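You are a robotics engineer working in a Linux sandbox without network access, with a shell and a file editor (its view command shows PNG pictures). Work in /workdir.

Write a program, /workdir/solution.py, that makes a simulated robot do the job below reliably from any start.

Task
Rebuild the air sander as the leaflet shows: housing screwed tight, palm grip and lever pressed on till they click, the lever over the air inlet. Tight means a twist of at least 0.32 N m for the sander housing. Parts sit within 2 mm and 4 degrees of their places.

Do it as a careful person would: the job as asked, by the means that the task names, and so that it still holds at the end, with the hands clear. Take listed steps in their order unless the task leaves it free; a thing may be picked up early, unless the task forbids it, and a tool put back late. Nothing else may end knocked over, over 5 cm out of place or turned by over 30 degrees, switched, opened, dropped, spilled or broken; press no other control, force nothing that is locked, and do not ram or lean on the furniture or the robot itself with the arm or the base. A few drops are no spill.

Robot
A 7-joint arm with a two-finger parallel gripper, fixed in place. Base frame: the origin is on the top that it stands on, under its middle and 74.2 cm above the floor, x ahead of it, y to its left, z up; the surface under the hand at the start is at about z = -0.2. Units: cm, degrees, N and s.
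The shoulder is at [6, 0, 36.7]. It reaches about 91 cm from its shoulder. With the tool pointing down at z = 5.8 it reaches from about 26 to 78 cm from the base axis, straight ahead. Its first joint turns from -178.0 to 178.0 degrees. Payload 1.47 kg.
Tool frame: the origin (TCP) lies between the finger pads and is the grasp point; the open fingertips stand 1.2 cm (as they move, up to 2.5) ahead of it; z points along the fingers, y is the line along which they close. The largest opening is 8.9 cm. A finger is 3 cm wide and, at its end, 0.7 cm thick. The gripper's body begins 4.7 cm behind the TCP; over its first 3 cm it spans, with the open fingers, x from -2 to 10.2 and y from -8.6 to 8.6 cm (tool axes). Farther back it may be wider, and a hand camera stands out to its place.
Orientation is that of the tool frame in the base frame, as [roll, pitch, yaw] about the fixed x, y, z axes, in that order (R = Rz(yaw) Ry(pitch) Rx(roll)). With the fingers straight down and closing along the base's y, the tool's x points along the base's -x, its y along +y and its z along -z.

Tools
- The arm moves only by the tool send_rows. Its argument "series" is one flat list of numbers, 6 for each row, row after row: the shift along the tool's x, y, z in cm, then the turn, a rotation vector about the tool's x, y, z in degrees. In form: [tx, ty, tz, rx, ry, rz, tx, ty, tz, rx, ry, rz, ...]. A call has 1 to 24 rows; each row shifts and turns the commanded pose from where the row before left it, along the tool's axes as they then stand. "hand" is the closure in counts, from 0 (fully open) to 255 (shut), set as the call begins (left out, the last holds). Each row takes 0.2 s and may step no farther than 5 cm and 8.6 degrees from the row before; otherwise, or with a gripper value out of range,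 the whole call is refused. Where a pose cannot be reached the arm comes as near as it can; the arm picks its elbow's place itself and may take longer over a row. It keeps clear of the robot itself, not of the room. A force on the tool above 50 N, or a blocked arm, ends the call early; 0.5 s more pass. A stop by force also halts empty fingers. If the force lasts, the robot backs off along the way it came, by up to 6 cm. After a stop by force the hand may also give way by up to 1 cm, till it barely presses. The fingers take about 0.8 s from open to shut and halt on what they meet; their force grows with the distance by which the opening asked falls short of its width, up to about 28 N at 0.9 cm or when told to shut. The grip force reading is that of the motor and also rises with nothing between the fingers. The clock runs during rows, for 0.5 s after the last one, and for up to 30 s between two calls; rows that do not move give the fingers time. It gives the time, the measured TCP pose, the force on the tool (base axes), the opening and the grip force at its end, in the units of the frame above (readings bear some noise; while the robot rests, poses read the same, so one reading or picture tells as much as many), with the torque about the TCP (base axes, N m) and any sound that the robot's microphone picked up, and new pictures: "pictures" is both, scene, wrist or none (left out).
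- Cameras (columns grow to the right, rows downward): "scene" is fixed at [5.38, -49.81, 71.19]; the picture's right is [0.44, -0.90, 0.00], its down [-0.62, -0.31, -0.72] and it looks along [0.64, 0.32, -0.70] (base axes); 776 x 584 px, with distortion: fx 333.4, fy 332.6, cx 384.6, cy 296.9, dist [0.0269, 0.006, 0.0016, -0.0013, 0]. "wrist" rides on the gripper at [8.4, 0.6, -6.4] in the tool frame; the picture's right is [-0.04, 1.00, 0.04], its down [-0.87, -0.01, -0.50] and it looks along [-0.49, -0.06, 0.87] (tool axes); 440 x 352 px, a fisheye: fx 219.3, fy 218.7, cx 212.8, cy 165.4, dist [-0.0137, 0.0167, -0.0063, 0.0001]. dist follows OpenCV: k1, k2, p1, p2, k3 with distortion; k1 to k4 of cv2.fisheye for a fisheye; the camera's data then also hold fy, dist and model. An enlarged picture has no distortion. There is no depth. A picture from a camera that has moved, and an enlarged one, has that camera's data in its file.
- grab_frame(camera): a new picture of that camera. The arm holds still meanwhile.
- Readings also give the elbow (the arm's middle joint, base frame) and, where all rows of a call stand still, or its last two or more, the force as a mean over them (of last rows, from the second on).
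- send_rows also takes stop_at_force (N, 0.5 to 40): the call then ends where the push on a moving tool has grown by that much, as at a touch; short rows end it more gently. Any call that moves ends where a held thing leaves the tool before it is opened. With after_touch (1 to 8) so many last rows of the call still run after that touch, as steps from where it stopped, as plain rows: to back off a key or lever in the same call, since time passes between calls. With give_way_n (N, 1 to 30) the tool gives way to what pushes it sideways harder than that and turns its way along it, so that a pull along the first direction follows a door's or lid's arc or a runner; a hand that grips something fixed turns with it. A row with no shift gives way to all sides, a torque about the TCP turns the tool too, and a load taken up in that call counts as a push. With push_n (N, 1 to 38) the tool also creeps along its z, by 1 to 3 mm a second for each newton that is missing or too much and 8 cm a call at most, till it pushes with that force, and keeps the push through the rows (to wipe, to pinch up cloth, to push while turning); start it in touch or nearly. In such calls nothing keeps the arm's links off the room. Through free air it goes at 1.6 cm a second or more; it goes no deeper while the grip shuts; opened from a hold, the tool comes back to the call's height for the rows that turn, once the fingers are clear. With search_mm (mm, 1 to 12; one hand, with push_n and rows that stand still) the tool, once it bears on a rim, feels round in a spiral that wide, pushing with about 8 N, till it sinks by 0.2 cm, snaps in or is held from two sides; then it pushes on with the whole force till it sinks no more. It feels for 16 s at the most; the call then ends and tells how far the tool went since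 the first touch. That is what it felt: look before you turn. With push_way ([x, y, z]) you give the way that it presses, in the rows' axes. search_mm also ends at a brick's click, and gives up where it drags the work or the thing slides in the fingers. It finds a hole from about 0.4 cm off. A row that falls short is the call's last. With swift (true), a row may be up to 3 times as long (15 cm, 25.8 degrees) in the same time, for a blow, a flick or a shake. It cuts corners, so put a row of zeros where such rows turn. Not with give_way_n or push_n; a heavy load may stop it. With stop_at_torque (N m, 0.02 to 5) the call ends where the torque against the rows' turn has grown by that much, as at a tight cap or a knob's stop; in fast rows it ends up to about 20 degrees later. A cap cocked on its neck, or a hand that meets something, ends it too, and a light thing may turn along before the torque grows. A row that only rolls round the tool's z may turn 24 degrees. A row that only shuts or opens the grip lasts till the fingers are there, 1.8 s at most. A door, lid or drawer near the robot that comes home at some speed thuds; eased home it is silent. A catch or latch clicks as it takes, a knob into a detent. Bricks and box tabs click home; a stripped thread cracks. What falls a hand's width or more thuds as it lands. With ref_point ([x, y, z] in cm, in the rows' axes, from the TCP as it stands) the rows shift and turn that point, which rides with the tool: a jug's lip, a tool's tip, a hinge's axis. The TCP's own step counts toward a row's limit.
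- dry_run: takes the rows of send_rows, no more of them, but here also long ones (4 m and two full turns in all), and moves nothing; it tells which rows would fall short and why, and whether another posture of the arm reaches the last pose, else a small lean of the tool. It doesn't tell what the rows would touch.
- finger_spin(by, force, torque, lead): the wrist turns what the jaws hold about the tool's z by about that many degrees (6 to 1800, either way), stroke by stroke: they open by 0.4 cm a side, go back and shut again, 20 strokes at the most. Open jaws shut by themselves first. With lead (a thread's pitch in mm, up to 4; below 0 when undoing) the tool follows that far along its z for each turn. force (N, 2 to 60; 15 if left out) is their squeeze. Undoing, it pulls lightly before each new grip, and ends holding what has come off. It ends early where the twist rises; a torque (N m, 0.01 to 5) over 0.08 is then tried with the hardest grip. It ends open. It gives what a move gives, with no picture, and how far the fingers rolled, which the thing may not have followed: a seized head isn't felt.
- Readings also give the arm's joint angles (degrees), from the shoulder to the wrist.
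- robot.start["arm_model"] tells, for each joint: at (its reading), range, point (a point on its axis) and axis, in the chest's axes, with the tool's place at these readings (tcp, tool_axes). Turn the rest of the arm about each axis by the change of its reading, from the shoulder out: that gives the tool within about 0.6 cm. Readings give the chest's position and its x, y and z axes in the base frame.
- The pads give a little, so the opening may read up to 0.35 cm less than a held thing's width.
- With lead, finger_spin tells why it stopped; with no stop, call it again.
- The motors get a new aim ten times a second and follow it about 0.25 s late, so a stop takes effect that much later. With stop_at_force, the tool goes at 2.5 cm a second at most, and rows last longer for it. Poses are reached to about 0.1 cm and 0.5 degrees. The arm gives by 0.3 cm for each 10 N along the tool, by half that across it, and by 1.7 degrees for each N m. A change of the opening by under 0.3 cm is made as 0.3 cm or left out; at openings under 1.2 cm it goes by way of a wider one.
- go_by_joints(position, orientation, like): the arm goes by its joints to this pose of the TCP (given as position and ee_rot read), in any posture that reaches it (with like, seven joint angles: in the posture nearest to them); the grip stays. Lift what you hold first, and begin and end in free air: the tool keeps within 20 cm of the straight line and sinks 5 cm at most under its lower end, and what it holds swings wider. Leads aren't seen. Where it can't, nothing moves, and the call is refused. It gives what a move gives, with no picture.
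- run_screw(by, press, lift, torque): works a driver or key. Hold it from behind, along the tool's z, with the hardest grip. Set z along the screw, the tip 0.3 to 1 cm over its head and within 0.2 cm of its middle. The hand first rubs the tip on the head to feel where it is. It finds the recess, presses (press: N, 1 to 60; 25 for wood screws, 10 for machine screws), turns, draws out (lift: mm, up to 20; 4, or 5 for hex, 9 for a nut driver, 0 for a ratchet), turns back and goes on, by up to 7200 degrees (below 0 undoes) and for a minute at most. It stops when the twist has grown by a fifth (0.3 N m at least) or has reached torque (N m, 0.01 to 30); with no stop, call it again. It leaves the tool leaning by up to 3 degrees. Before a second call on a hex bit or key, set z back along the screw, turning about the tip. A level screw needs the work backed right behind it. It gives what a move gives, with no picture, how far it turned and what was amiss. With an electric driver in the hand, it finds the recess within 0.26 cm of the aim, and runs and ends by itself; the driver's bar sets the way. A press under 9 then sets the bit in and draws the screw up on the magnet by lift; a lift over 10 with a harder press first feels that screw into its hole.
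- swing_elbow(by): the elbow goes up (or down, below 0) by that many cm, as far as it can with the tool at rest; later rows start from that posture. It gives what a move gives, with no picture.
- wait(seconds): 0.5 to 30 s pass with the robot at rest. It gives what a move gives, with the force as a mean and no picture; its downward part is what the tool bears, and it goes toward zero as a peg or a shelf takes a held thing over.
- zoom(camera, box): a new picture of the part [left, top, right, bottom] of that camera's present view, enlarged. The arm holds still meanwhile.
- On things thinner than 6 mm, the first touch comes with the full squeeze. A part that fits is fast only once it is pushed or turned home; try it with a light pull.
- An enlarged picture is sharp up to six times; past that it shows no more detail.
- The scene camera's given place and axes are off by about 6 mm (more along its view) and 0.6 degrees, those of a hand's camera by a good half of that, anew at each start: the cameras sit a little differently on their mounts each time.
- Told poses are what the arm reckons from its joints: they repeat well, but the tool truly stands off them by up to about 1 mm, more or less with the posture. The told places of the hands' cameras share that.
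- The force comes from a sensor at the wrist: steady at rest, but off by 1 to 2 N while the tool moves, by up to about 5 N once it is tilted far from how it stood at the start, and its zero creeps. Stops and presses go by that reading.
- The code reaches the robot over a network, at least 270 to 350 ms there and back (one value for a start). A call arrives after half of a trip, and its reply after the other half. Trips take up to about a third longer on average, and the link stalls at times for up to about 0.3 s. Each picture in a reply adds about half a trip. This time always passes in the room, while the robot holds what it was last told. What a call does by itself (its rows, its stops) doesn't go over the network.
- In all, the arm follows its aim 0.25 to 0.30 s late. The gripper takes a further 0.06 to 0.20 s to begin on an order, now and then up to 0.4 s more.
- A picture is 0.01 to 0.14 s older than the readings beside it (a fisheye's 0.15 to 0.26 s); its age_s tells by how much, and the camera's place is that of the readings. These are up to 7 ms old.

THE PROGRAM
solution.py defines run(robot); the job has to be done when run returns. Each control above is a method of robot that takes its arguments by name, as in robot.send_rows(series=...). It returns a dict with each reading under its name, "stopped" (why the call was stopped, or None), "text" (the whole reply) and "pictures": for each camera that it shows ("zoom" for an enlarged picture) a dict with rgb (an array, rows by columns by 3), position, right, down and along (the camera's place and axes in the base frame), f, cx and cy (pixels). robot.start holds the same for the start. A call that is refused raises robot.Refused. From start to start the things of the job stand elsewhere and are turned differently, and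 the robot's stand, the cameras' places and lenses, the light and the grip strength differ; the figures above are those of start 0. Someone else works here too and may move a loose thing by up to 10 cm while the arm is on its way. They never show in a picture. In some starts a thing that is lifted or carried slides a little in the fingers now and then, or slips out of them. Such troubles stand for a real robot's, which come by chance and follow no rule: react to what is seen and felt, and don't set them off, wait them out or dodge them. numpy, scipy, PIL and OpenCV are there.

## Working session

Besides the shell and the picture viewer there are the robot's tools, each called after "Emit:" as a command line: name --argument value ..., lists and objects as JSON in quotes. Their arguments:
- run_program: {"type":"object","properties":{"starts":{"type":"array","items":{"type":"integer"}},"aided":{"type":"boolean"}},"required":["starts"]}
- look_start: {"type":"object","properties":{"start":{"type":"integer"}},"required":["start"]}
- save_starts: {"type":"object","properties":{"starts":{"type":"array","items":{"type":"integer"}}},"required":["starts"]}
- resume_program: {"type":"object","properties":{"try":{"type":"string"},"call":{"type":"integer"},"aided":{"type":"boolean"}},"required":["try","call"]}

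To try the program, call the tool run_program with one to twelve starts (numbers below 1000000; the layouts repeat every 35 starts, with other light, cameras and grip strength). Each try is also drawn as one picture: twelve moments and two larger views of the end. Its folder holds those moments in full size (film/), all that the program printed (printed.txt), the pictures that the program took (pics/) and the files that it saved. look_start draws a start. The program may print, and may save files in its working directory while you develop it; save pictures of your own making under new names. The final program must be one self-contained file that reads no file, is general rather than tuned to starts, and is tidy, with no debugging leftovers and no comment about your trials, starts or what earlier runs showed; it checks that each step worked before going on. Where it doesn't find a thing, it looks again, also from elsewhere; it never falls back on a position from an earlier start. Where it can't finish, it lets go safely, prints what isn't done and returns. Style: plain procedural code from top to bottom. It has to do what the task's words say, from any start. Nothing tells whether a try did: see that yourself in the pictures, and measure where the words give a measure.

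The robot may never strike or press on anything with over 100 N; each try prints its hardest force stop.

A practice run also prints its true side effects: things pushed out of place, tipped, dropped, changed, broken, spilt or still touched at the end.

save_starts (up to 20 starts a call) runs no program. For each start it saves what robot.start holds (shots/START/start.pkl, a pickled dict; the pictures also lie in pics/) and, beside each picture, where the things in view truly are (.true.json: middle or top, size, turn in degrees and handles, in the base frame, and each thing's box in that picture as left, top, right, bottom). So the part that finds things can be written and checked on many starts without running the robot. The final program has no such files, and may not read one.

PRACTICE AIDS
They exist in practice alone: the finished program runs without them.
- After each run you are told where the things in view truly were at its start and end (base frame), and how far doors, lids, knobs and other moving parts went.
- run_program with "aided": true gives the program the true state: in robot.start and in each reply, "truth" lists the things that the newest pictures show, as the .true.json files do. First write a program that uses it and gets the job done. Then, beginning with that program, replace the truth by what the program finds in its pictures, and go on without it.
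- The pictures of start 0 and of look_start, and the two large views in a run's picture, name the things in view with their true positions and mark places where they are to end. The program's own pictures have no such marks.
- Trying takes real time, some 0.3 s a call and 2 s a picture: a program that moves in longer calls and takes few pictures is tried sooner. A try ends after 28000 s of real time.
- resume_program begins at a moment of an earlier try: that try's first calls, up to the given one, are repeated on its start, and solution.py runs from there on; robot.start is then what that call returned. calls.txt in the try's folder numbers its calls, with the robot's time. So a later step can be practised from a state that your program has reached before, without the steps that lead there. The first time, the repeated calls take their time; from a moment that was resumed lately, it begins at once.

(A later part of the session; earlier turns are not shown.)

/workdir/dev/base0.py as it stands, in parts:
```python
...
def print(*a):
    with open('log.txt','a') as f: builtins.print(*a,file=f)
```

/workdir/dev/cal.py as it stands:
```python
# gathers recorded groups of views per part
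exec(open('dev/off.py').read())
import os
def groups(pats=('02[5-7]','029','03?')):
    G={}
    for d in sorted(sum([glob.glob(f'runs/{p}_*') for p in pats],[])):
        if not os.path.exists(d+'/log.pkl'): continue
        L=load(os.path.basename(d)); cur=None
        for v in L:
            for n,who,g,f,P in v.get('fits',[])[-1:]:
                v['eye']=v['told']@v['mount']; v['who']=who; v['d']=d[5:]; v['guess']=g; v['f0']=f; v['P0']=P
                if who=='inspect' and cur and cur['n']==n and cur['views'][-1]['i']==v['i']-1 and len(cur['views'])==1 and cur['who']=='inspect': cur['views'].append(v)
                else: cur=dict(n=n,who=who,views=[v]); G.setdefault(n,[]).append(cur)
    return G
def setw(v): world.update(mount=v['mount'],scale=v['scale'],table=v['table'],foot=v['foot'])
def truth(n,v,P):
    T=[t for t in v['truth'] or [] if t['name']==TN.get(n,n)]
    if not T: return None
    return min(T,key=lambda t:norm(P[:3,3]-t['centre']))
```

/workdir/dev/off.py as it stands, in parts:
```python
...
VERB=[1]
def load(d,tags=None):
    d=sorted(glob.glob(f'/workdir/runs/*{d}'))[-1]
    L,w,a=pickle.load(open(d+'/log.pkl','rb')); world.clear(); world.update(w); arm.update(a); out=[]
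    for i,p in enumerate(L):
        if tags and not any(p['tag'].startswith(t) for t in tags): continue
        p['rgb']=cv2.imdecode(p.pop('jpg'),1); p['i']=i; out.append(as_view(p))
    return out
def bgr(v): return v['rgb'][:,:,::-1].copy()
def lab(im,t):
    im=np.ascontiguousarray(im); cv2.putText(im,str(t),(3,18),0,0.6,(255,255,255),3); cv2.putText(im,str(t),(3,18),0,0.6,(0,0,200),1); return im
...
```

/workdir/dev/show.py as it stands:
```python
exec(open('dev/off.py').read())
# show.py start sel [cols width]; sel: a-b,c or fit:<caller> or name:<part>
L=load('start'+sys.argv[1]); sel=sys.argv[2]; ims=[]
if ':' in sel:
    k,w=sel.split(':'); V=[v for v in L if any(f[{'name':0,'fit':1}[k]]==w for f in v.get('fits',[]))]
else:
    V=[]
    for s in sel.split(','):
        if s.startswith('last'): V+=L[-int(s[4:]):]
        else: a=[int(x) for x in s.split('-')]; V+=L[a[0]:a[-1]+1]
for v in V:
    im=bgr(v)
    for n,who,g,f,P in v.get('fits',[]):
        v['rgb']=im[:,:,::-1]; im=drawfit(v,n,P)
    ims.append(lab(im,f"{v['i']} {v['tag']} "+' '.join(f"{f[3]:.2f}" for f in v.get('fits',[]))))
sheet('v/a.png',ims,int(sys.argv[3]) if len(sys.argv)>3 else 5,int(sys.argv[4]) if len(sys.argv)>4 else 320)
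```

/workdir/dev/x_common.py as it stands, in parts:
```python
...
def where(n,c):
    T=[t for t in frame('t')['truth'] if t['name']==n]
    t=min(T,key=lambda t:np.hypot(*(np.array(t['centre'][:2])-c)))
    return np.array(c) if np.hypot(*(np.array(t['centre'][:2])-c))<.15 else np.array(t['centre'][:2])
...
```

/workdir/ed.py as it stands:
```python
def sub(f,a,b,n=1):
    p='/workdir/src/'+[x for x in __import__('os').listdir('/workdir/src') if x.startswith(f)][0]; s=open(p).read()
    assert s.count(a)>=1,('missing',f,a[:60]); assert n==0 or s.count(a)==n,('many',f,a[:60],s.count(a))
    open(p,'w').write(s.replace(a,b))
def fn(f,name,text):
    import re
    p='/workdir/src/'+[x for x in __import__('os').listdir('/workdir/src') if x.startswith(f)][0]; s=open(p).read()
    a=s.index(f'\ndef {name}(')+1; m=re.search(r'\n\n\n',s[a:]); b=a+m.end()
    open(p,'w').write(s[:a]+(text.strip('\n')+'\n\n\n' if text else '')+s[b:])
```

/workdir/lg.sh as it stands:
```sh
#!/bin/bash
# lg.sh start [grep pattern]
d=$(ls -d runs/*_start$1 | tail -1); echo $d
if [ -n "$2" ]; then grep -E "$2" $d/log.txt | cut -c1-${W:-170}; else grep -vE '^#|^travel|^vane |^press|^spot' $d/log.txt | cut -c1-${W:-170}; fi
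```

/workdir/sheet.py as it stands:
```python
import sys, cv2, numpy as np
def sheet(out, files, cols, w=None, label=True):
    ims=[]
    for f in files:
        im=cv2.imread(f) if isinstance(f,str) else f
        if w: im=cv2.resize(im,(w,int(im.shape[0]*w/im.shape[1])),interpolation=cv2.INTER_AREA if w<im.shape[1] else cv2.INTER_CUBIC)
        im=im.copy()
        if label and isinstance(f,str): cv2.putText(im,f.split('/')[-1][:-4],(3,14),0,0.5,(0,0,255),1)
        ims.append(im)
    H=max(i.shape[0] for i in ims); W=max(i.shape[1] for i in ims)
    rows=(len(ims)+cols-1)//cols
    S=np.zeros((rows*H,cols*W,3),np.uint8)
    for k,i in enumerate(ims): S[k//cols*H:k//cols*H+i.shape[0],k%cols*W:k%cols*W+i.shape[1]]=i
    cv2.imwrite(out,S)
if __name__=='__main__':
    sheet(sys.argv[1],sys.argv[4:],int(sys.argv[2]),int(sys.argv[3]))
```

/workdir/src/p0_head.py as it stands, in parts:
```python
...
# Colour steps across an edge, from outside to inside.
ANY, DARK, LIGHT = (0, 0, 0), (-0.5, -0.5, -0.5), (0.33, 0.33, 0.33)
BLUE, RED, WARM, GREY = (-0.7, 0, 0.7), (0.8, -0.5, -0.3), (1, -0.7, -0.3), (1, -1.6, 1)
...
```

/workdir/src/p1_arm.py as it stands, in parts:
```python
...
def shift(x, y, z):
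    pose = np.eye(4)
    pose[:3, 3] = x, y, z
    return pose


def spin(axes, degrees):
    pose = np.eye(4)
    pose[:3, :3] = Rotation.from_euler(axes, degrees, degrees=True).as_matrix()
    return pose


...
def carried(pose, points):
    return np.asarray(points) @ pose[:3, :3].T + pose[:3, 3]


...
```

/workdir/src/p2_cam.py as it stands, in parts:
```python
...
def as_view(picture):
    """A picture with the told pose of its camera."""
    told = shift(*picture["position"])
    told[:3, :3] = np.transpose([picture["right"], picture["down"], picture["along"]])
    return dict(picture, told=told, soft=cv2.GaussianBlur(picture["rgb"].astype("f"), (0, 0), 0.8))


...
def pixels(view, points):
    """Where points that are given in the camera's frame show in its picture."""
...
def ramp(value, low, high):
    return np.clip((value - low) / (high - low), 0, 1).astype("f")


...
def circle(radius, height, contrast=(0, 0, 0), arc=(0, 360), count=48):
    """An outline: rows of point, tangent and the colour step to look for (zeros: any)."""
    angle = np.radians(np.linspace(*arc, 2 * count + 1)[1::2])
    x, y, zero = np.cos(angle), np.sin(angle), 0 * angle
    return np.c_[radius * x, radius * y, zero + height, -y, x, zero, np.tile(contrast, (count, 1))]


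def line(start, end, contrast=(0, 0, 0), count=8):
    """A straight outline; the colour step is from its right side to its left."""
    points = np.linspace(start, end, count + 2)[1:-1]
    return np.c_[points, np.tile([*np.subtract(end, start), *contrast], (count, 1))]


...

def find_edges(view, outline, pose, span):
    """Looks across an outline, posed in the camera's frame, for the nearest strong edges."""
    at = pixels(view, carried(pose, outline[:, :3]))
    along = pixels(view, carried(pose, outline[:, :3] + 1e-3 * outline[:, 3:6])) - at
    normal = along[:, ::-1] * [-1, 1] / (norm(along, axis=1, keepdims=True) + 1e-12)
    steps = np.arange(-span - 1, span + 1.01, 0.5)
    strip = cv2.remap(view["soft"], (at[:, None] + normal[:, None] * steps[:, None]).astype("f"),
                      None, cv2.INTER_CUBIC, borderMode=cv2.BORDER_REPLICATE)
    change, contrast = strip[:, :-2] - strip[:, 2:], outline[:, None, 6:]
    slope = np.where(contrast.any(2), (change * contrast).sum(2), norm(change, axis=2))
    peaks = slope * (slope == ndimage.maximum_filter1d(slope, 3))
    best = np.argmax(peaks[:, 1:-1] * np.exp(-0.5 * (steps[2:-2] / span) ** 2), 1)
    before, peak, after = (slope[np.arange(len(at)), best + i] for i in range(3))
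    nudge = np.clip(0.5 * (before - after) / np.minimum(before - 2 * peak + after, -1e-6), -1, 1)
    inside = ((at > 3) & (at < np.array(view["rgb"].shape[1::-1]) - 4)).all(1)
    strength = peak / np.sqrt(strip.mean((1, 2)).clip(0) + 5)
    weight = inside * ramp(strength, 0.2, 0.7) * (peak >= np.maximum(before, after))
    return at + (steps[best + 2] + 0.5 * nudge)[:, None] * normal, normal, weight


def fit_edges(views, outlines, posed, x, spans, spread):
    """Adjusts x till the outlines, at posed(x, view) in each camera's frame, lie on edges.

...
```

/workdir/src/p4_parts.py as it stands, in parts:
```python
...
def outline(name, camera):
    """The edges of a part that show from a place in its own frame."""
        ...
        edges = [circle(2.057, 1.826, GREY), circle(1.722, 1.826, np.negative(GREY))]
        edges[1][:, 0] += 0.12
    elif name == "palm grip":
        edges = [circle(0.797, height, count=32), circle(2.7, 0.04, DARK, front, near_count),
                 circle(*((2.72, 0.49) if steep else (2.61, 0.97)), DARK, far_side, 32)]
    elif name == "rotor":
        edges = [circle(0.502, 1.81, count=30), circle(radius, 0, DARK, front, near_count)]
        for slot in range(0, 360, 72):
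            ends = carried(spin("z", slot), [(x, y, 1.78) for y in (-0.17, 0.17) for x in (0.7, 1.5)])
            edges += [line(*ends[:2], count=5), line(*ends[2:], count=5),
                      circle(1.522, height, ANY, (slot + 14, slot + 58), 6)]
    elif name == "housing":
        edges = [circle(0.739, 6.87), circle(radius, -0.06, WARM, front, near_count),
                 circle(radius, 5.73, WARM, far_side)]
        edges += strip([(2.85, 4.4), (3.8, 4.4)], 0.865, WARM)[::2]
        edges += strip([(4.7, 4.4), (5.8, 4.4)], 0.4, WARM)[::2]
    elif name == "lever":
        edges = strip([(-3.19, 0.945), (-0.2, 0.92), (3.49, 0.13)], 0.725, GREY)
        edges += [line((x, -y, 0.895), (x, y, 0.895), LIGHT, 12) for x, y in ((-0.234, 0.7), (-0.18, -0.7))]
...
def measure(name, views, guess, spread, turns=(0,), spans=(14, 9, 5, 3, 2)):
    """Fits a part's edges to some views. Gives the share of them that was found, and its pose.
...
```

```bash
cd /workdir && W=150 ./lg.sh 222 '^(inspect|again|in hand|insert) rotor|^move|left the tool|heard' | head -24; python3 dev/show.py 222 name:rotor 8 200
```

```text
runs/032_start222
inspect rotor 0.925 [25.42   3.634  0.068] 0.138 TRUE err [ 0.2 -0.6  1.2] yaw -0 tilt 0
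move rotor cost 17.500 opening 5.756
again rotor 0.813 [-0.06   0.027  0.   ] 0.002
#191 314.9 send [34.04, 6.2, 3.85] F [0.2, 0.0, 0.1] Tz 0.010 w 0.000 {'stop_at_force': 3} stopped in row 11: the held thing left the tool; the comman
inspect rotor 0.933 [33.931  6.39   0.035] 0.094 TRUE err [ 0.3 -1.1  0.9] yaw -0 tilt 0
again rotor 0.858 [-0.006  0.007  0.   ] 0.001
#211 351.6 go_b [37.16, 7.17, 13.12] F [0.1, 0.0, 0.1] Tz 0.010 w 0.000 [ 12  -3   1 160   0  23  -5] heard: thud | stopped: the held thing left the t
inspect rotor 0.629 [39.386  7.91  -0.008] 0.196 TRUE err [-0.1 -0.9 -6.5] yaw -35 tilt 90
again rotor 0.604 [-0.025 -0.029 -0.   ] 0.001
in hand rotor 0.596 d [-0.3  0.   0. ] axis [-0.1 -0.2] TRUE err [-0.6  0.1 -5.6] yaw 35 tilt 90
insert rotor 8.706 (0, 0)
insert rotor 8.706 (0.09, 0)
insert rotor 8.696 (-0.09, 0)
insert rotor 8.676 (0, 0.08)
insert rotor 8.677 (0, -0.08)
inspect rotor 0.625 [36.949  3.305  0.059] 0.250 TRUE err [-0.5 -1.  -4.9] yaw -14 tilt 90
again rotor 0.612 [-0.037 -0.049  0.   ] 0.000
in hand rotor 0.559 d [-0.   0.3 -0.1] axis [0.1 0. ] TRUE err [-0.8  0.2 -6.4] yaw -17 tilt 90
insert rotor 8.468 (0, 0)
insert rotor 8.448 (0.09, 0)
insert rotor 8.438 (-0.09, 0)
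insert rotor 8.439 (0, 0.08)
insert rotor 8.429 (0, -0.08)
```

View /workdir/v/a.png

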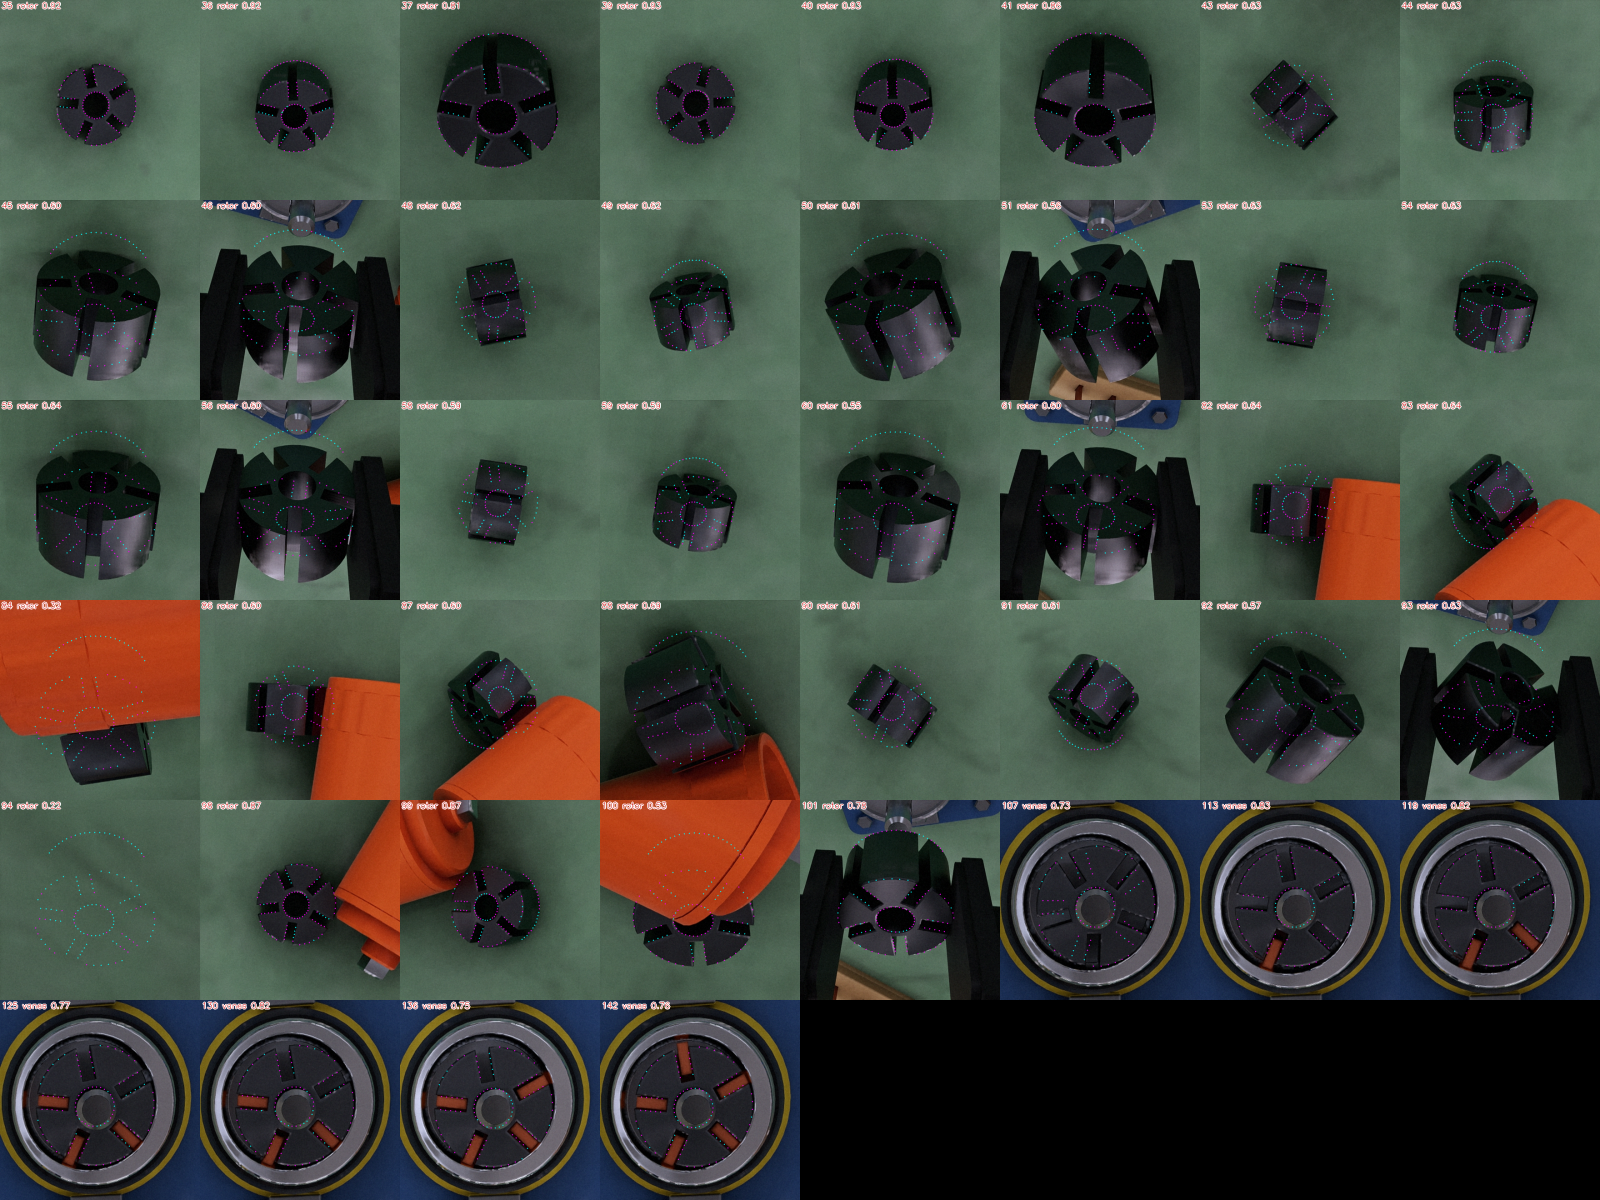

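```bash
cd /workdir && for s in 224 226 231; do grep -m1 -B2 "EV noway" runs/032_start$s/log.txt | cut -c1-170; done; grep -B9 -A3 "passed its limit" runs/032_start228/log.txt | cut -c1-230;  W=120 ./lg.sh 227 '^slots|^(in hand|again) vane'; for s in 222 223; do ./lg.sh $s '^(spot|inspect|again) lever' | cut -c1-110; done
```

```text
vanes 5
travel [17.134 27.752  8.13 ] ends [8.719 0.092] gap -0.108 via 0
EV noway
inspect lever 0.997 [50.31  38.478  0.022] 0.280 TRUE err [0.1 0.8 1.8] yaw -0 tilt 0
travel [49.865 36.965  6.459] ends [ 3.545 -0.5  ] gap -0.700 via 14
EV noway
move lever cost 40.000 opening 4.211
travel [46.592  9.567  7.315] ends [ 2.718 -0.446] gap -0.646 via 0
EV noway
press small bearing 0.408 [-3.9 -3.6 18.3]
#489 796.3 send [41.9, 38.53, 11.45] F [-3.8, -3.7, 20.5] Tz 0.020 w 1.320  
press small bearing 0.280 [-3.8 -3.7 20.5]
#490 797.8 send [41.92, 38.54, 11.18] F [-4.0, -3.4, 20.6] Tz 0.020 w 1.320  
press small bearing 0.034 [-4.  -3.4 20.6]
#491 799.2 send [41.93, 38.53, 11.17] F [-4.7, -5.0, 26.6] Tz 0.020 w 1.370  
press small bearing 0.025 [-4.7 -5.  26.6]
#492 801.3 send [41.92, 38.57, 11.15] F [-5.1, -5.6, 31.2] Tz 0.010 w 1.390  
press small bearing 0.007 [-5.1 -5.6 31.2]
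#493 802.1 send [41.81, 38.57, 11.2] F [-0.1, 0.4, 0.0] Tz 0.020 w 1.270   | stopped in row 1: the force on the tool passed its limit at 50 N (the readings are from after the stop); the commanded pose is now the measured one
RESULT small bearing 0.007 
===== housing
#494 804.2 send [41.9, 38.57, 11.17] F [0.2, 0.4, 0.0] Tz 0.020 w 8.880 {'hand': 0} 
runs/032_start227
slots 0.745 23.654 [-0.033 -0.086  0.001] [-0.084 -0.092 -0.083 -0.078 -0.081]
again vane 0.889 [-0.042  0.047  0.   ] 0.000
in hand vane 0.777 d [-0.8 -0.1 -0.2] axis [-0.2 -0.1] TRUE err [-1.4  0.3 -0.1] yaw -2 tilt 0
slots 0.727 19.204 [-0.008 -0.095  0.   ] [-0.047 -0.052 -0.063  0.719 -0.051]
again vane 0.903 [-0.047  0.073  0.   ] 0.000
in hand vane 0.763 d [ 0.3 -0.   0.1] axis [-0.  -0.1] TRUE err [-0.5  0.8 -0.6] yaw -5 tilt 0
slots 0.800 19.165 [-0.034 -0.186  0.001] [-0.048 -0.056  0.711  0.724 -0.05 ]
again vane 0.903 [-0.025  0.019  0.   ] 0.000
in hand vane 0.763 d [0.  0.2 0.1] axis [-0.2  0.1] TRUE err [-0.6  0.2  0.1] yaw -7 tilt 0
slots 0.764 19.325 [-0.07  -0.163  0.001] [-0.051 -0.057  0.704  0.713  0.705]
slots 0.782 1.002 [ 0.318 -0.203  0.   ] [-0.076 -0.072 -0.066 -0.068 -0.077]
again vane 0.958 [-0.102  0.007 -0.   ] 0.001
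in hand vane 0.722 d [ 0.1 -0.1  0.1] axis [-0.  -0.1] TRUE err [-0.7  0.6 -0.4] yaw -3 tilt 0
slots 0.755 13.258 [-0.107 -0.189 -0.   ] [-0.048 -0.051  0.719  0.717  0.702]
again vane 0.903 [-0.019  0.033  0.   ] 0.001
in hand vane 0.749 d [-0.5  0.1 -0.1] axis [-0.1 -0.1] TRUE err [ 0.1  0.3 -0.3] yaw -6 tilt 0
slots 0.818 11.901 [ 0.066 -0.39   0.001] [-0.048  0.717  0.7    0.709  0.703]
runs/032_start222
spot lever 0.574
inspect lever 0.104 [61.324 10.689  0.   ] 0.028 TRUE err [ -39.8 -316.1    0.2] yaw -120 tilt 0
spot lever 0.586
inspect lever 0.120 [61.319 10.515 -0.006] 0.018 TRUE err [ -39.8 -317.8    0.1] yaw 59 tilt 0
spot lever 0.585
inspect lever 0.120 [61.281 10.844 -0.001] 0.023 TRUE err [ -40.2 -314.6    0.1] yaw -122 tilt 0
spot lever 0.915
inspect lever 0.926 [65.364 42.191 -0.016] 0.158 TRUE err [ 0.6 -1.1 -0. ] yaw 1 tilt 0
again lever 0.021 [ 0.067  0.004 -0.   ] 0.000
spot lever 0.904
inspect lever 0.936 [67.81  46.933  0.025] 0.139 TRUE err [ 0.1 -0.7  0.4] yaw -0 tilt 0
again lever 0.937 [0.012 0.048 0.   ] 0.000
spot lever 0.903
inspect lever 0.996 [51.999 45.303 -0.033] 0.413 TRUE err [-0.1 -1.  -0.2] yaw 0 tilt 0
again lever 0.875 [ 0.002  0.073 -0.   ] 0.003
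runs/032_start223
spot lever 0.577
inspect lever 0.130 [52.814 37.172 -0.01 ] 0.012 TRUE err [164.1  -7.3   0. ] yaw 25 tilt 0
spot lever 0.571
inspect lever 0.083 [53.098 35.692 -0.004] 0.041 TRUE err [167.  -22.1   0.1] yaw 28 tilt 0
spot lever 0.575
inspect lever 0.098 [53.033 36.017 -0.004] 0.050 TRUE err [166.3 -18.8   0.1] yaw -151 tilt 0
spot lever 0.941
inspect lever 0.997 [36.394 37.888  0.016] 0.289 TRUE err [-0.  -0.1  0.3] yaw -0 tilt 0
again lever 0.854 [ 0.019 -0.017  0.   ] 0.003
spot lever 0.944
inspect lever 0.992 [32.793 32.961  0.016] 0.273 TRUE err [-0.1 -0.4  0.3] yaw -0 tilt 0
again lever 0.948 [-0.009  0.033  0.   ] 0.002
```

```bash
cd /workdir && cat > dev/t30.py <<'E'
exec(open('dev/off.py').read())
ims=[]
for s in (227,222,231,232,223,225):
    L=load(f'032_start{s}',['vanes']); V=[v for v in L if any(f[1]=='rotor_slots' for f in v.get('fits',[]))]
    for v in (V[0],V[3]):
        im=bgr(v)[70:370,70:370].astype('f'); m=np.median(im[75:225,75:225]); ims.append(lab((im*110/m).clip(0,255).astype('u1'),f'{s} {m:.0f}'))
sheet('v/a.png',ims,4,390)
E
python3 dev/t30.py
```

```text
(no output)
```

View /workdir/v/a.png

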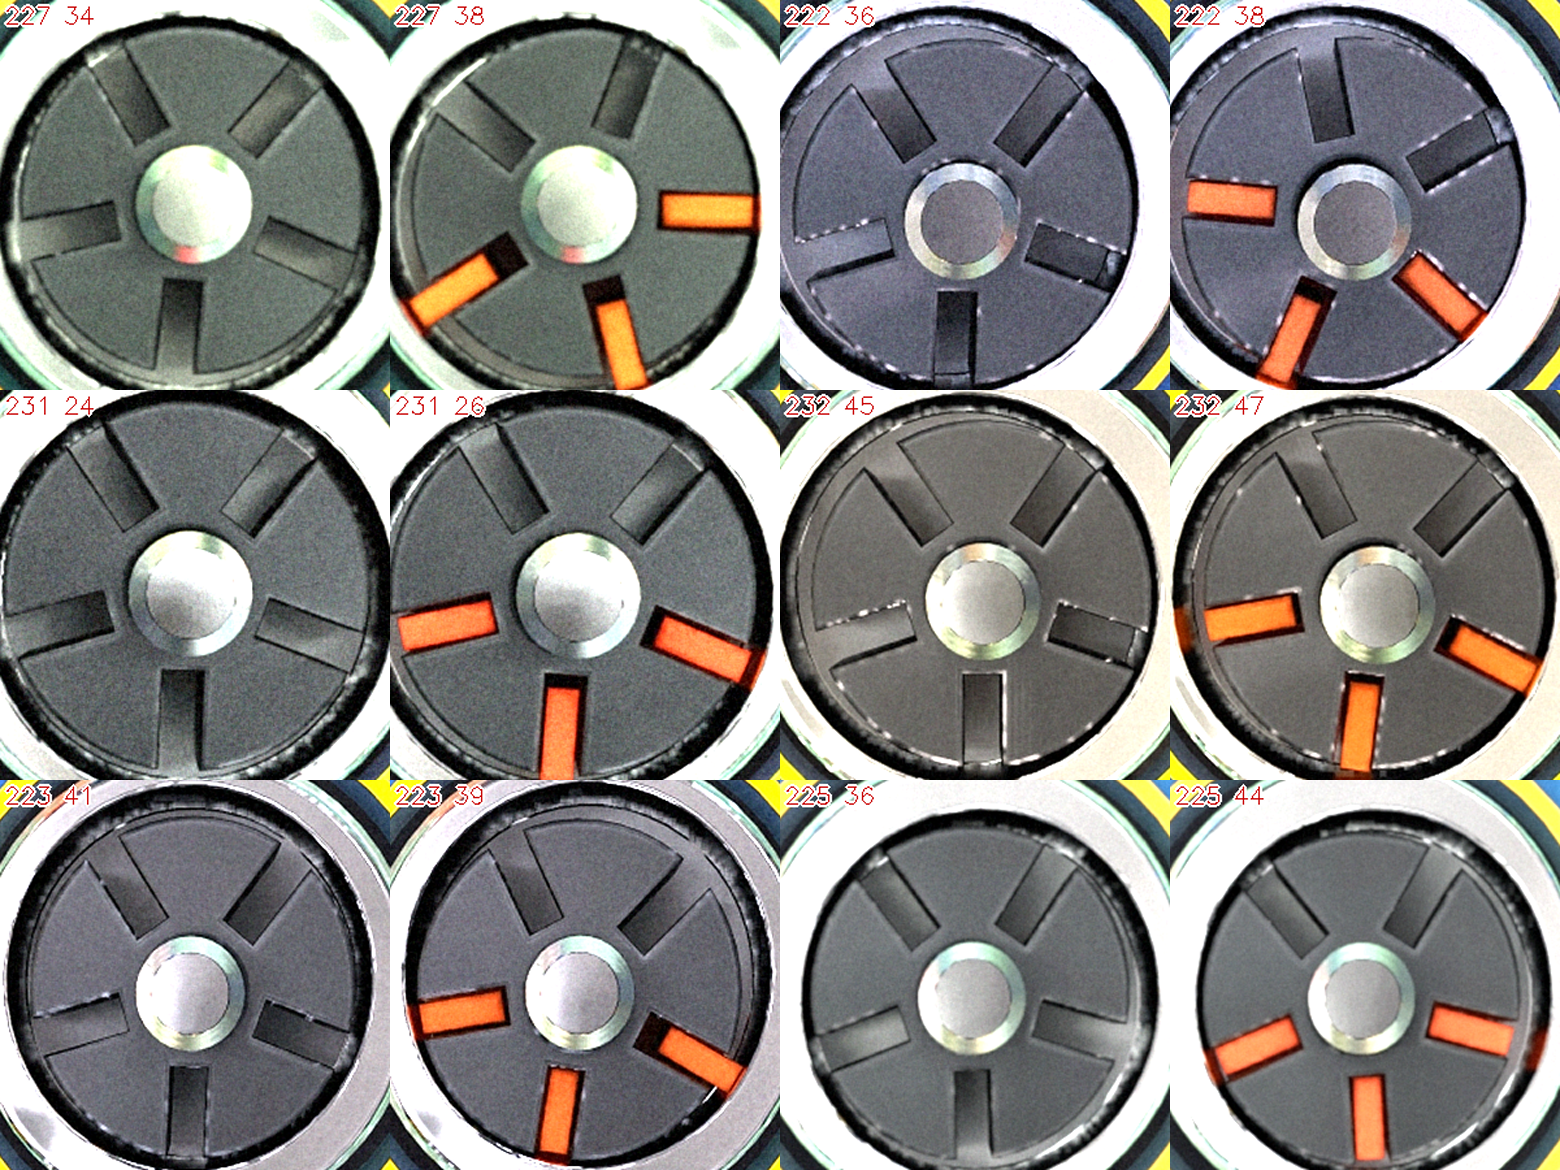

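```bash
cd /workdir && python3 - <<'E'
from ed import *
fn('p2','find_edges','''
def find_edges(view, outline, pose, span):
    """Looks across an outline, posed in the camera's frame, for the nearest strong edges."""
    at = pixels(view, carried(pose, outline[:, :3]))
    along = pixels(view, carried(pose, outline[:, :3] + 1e-3 * outline[:, 3:6])) - at
    along /= norm(along, axis=1, keepdims=True) + 1e-12
    normal, steps = along[:, ::-1] * [-1, 1], np.arange(-span - 1, span + 1.01, 0.5)
    across = at[:, None] + normal[:, None] * steps[:, None]
    band = np.mean([cv2.remap(view["soft"], (across + aside * along[:, None]).astype("f"), None,
                              cv2.INTER_CUBIC, borderMode=cv2.BORDER_REPLICATE)
                    for aside in (-4, -2, 0, 2, 4)], 0)
    change, contrast = band[:, :-2] - band[:, 2:], outline[:, None, 6:]
    size = norm(contrast, axis=2)
    slope = np.where(size > 0, (change * contrast).sum(2) / (size + 1e-9), 0.7 * norm(change, axis=2))
    peaks = slope * (slope == ndimage.maximum_filter1d(slope, 3))
    best = np.argmax(peaks[:, 1:-1] * np.exp(-0.5 * (steps[2:-2] / span) ** 2), 1)
    before, peak, after = (slope[np.arange(len(at)), best + i] for i in range(3))
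    nudge = np.clip(0.5 * (before - after) / np.minimum(before - 2 * peak + after, -1e-6), -1, 1)
    inside = ((at > 3) & (at < np.array(view["rgb"].shape[1::-1]) - 4)).all(1)
    weight = inside * ramp(peak / view["grain"], *RAMP) * (peak >= np.maximum(before, after))
    return at + (steps[best + 2] + 0.5 * nudge)[:, None] * normal, normal, weight
''')
sub('p2','''    return dict(picture, told=told, soft=cv2.GaussianBlur(picture["rgb"].astype("f"), (0, 0), 0.8))''','''    soft = cv2.GaussianBlur(picture["rgb"].astype("f"), (0, 0), 0.8)
    return dict(picture, told=told, soft=soft, grain=np.median(abs(np.diff(soft, axis=0))) + 0.1)''')
sub('p4','''            ends = carried(spin("z", slot), [(x, y, 1.78) for y in (-0.17, 0.17) for x in (0.7, 1.5)])
            edges += [line(*ends[:2], count=5), line(*ends[2:], count=5),
                      circle(1.522, height, ANY, (slot + 14, slot + 58), 6)]''','''            rim = carried(spin("z", slot) @ shift(0, 0, 1.8),
                          [(1.5, 0.18, 0), (0.67, 0.18, 0), (0.67, -0.18, 0), (1.5, -0.18, 0)])
            edges += [line(a, b, SLOT, count) for a, b, count in zip(rim, rim[1:], (8, 3, 8))]
            edges.append(circle(1.522, height, ANY, (slot + 14, slot + 58), 6))''')
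sub('p0','''ANY, DARK, LIGHT = (0, 0, 0), (-0.5, -0.5, -0.5), (0.33, 0.33, 0.33)''','''ANY, DARK, LIGHT, SLOT = (0, 0, 0), (-1, -1, -1), (1, 1, 1), (0, -1, -1)
RAMP = (1, 3)''')
E
cat > dev/t31.py <<'E'
exec(open('dev/cal.py').read())
G=groups(('032',)); VERB[0]=0; rng=np.random.default_rng(0)
print(np.percentile([g['views'][0]['grain'] for g in G['rotor']],[0,25,50,75,100]))
for n in G:
  for who in ('inspect','check_hold','rotor_slots'):
    o=[]
    for RAMP in ((1,3),(1.5,4),(2.2,5)):
        R=[]
        for g in [g for g in G[n] if g['who']==who and g['views'][0]['f0']>.5 and (truth(n,g['views'][0],g['views'][0]['P0']) or {'tilt':0})['tilt']<5][::1+(n in('vane','holder','lever'))*2][:25]:
            v=g['views'][0]; setw(v); P=v['P0']; t=truth(n,v,P)
            if who=='rotor_slots' and t: P=shift(*P[:3,3])@spin('z',t['yaw'])
            f,_=measure(n,g['views'],P,(.1,.1,.03,.3,.3,10),spans=(5,3,2))
            f2,_=measure(n,g['views'],P@(spin('z',36) if n=='rotor' else shift(.6,.5,0)@spin('z',50)),(.01,.01,.01,.1,.1,.5),spans=(3,2))
            R.append([100*f,100*f2])
        if R: R=np.array(R); o.append('%d/%d null %d/%d'%(np.median(R[:,0]),R[:,0].min(),np.median(R[:,1]),R[:,1].max()))
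    if o: print(n.ljust(13),who[:5],' | '.join(o))
E
python3 dev/t31.py
```

```text
[0.358 0.681 0.824 0.99  1.18 ]
large bearing inspe 99/55 null 8/10 | 99/55 null 7/9 | 99/55 null 6/8
large bearing check 99/94 null 5/9 | 99/94 null 3/6 | 99/94 null 2/5
lower plate   inspe 87/78 null 13/18 | 87/77 null 5/9 | 87/78 null 3/6
lower plate   check 76/62 null 19/35 | 76/62 null 10/16 | 74/63 null 7/12
rotor         inspe 93/67 null 49/54 | 93/68 null 42/45 | 93/88 null 40/42
rotor         check 75/61 null 41/50 | 74/59 null 35/41 | 73/59 null 33/38
rotor         rotor 87/79 null 29/37 | 86/75 null 25/34 | 85/76 null 24/34
cylinder      inspe 94/72 null 3/5 | 94/71 null 2/4 | 94/73 null 2/3
cylinder      check 71/54 null 6/13 | 71/53 null 4/9 | 69/56 null 4/6
holder        inspe 98/75 null 2/5 | 98/75 null 2/4 | 95/75 null 1/4
vane          check 56/43 null 33/47 | 48/33 null 18/38 | 47/31 null 13/34
upper plate   inspe 90/86 null 21/26 | 89/86 null 14/22 | 89/86 null 10/17
upper plate   check 92/81 null 19/29 | 91/81 null 11/23 | 90/78 null 8/17
small bearing inspe 99/99 null 8/10 | 99/99 null 7/10 | 99/99 null 6/9
small bearing check 99/81 null 4/16 | 99/81 null 2/12 | 99/81 null 0/7
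housing       inspe 91/85 null 19/21 | 91/83 null 14/17 | 90/82 null 9/13
housing       check 62/60 null 19/23 | 61/57 null 12/16 | 60/54 null 8/12
palm grip     inspe 90/86 null 28/33 | 90/86 null 17/20 | 90/85 null 9/15
palm grip     check 98/96 null 27/34 | 97/95 null 15/21 | 97/94 null 11/12
lever         inspe 99/88 null 7/9 | 99/88 null 3/7 | 99/87 null 1/4
lever         check 70/59 null 5/8 | 70/57 null 3/6 | 70/60 null 2/3
```

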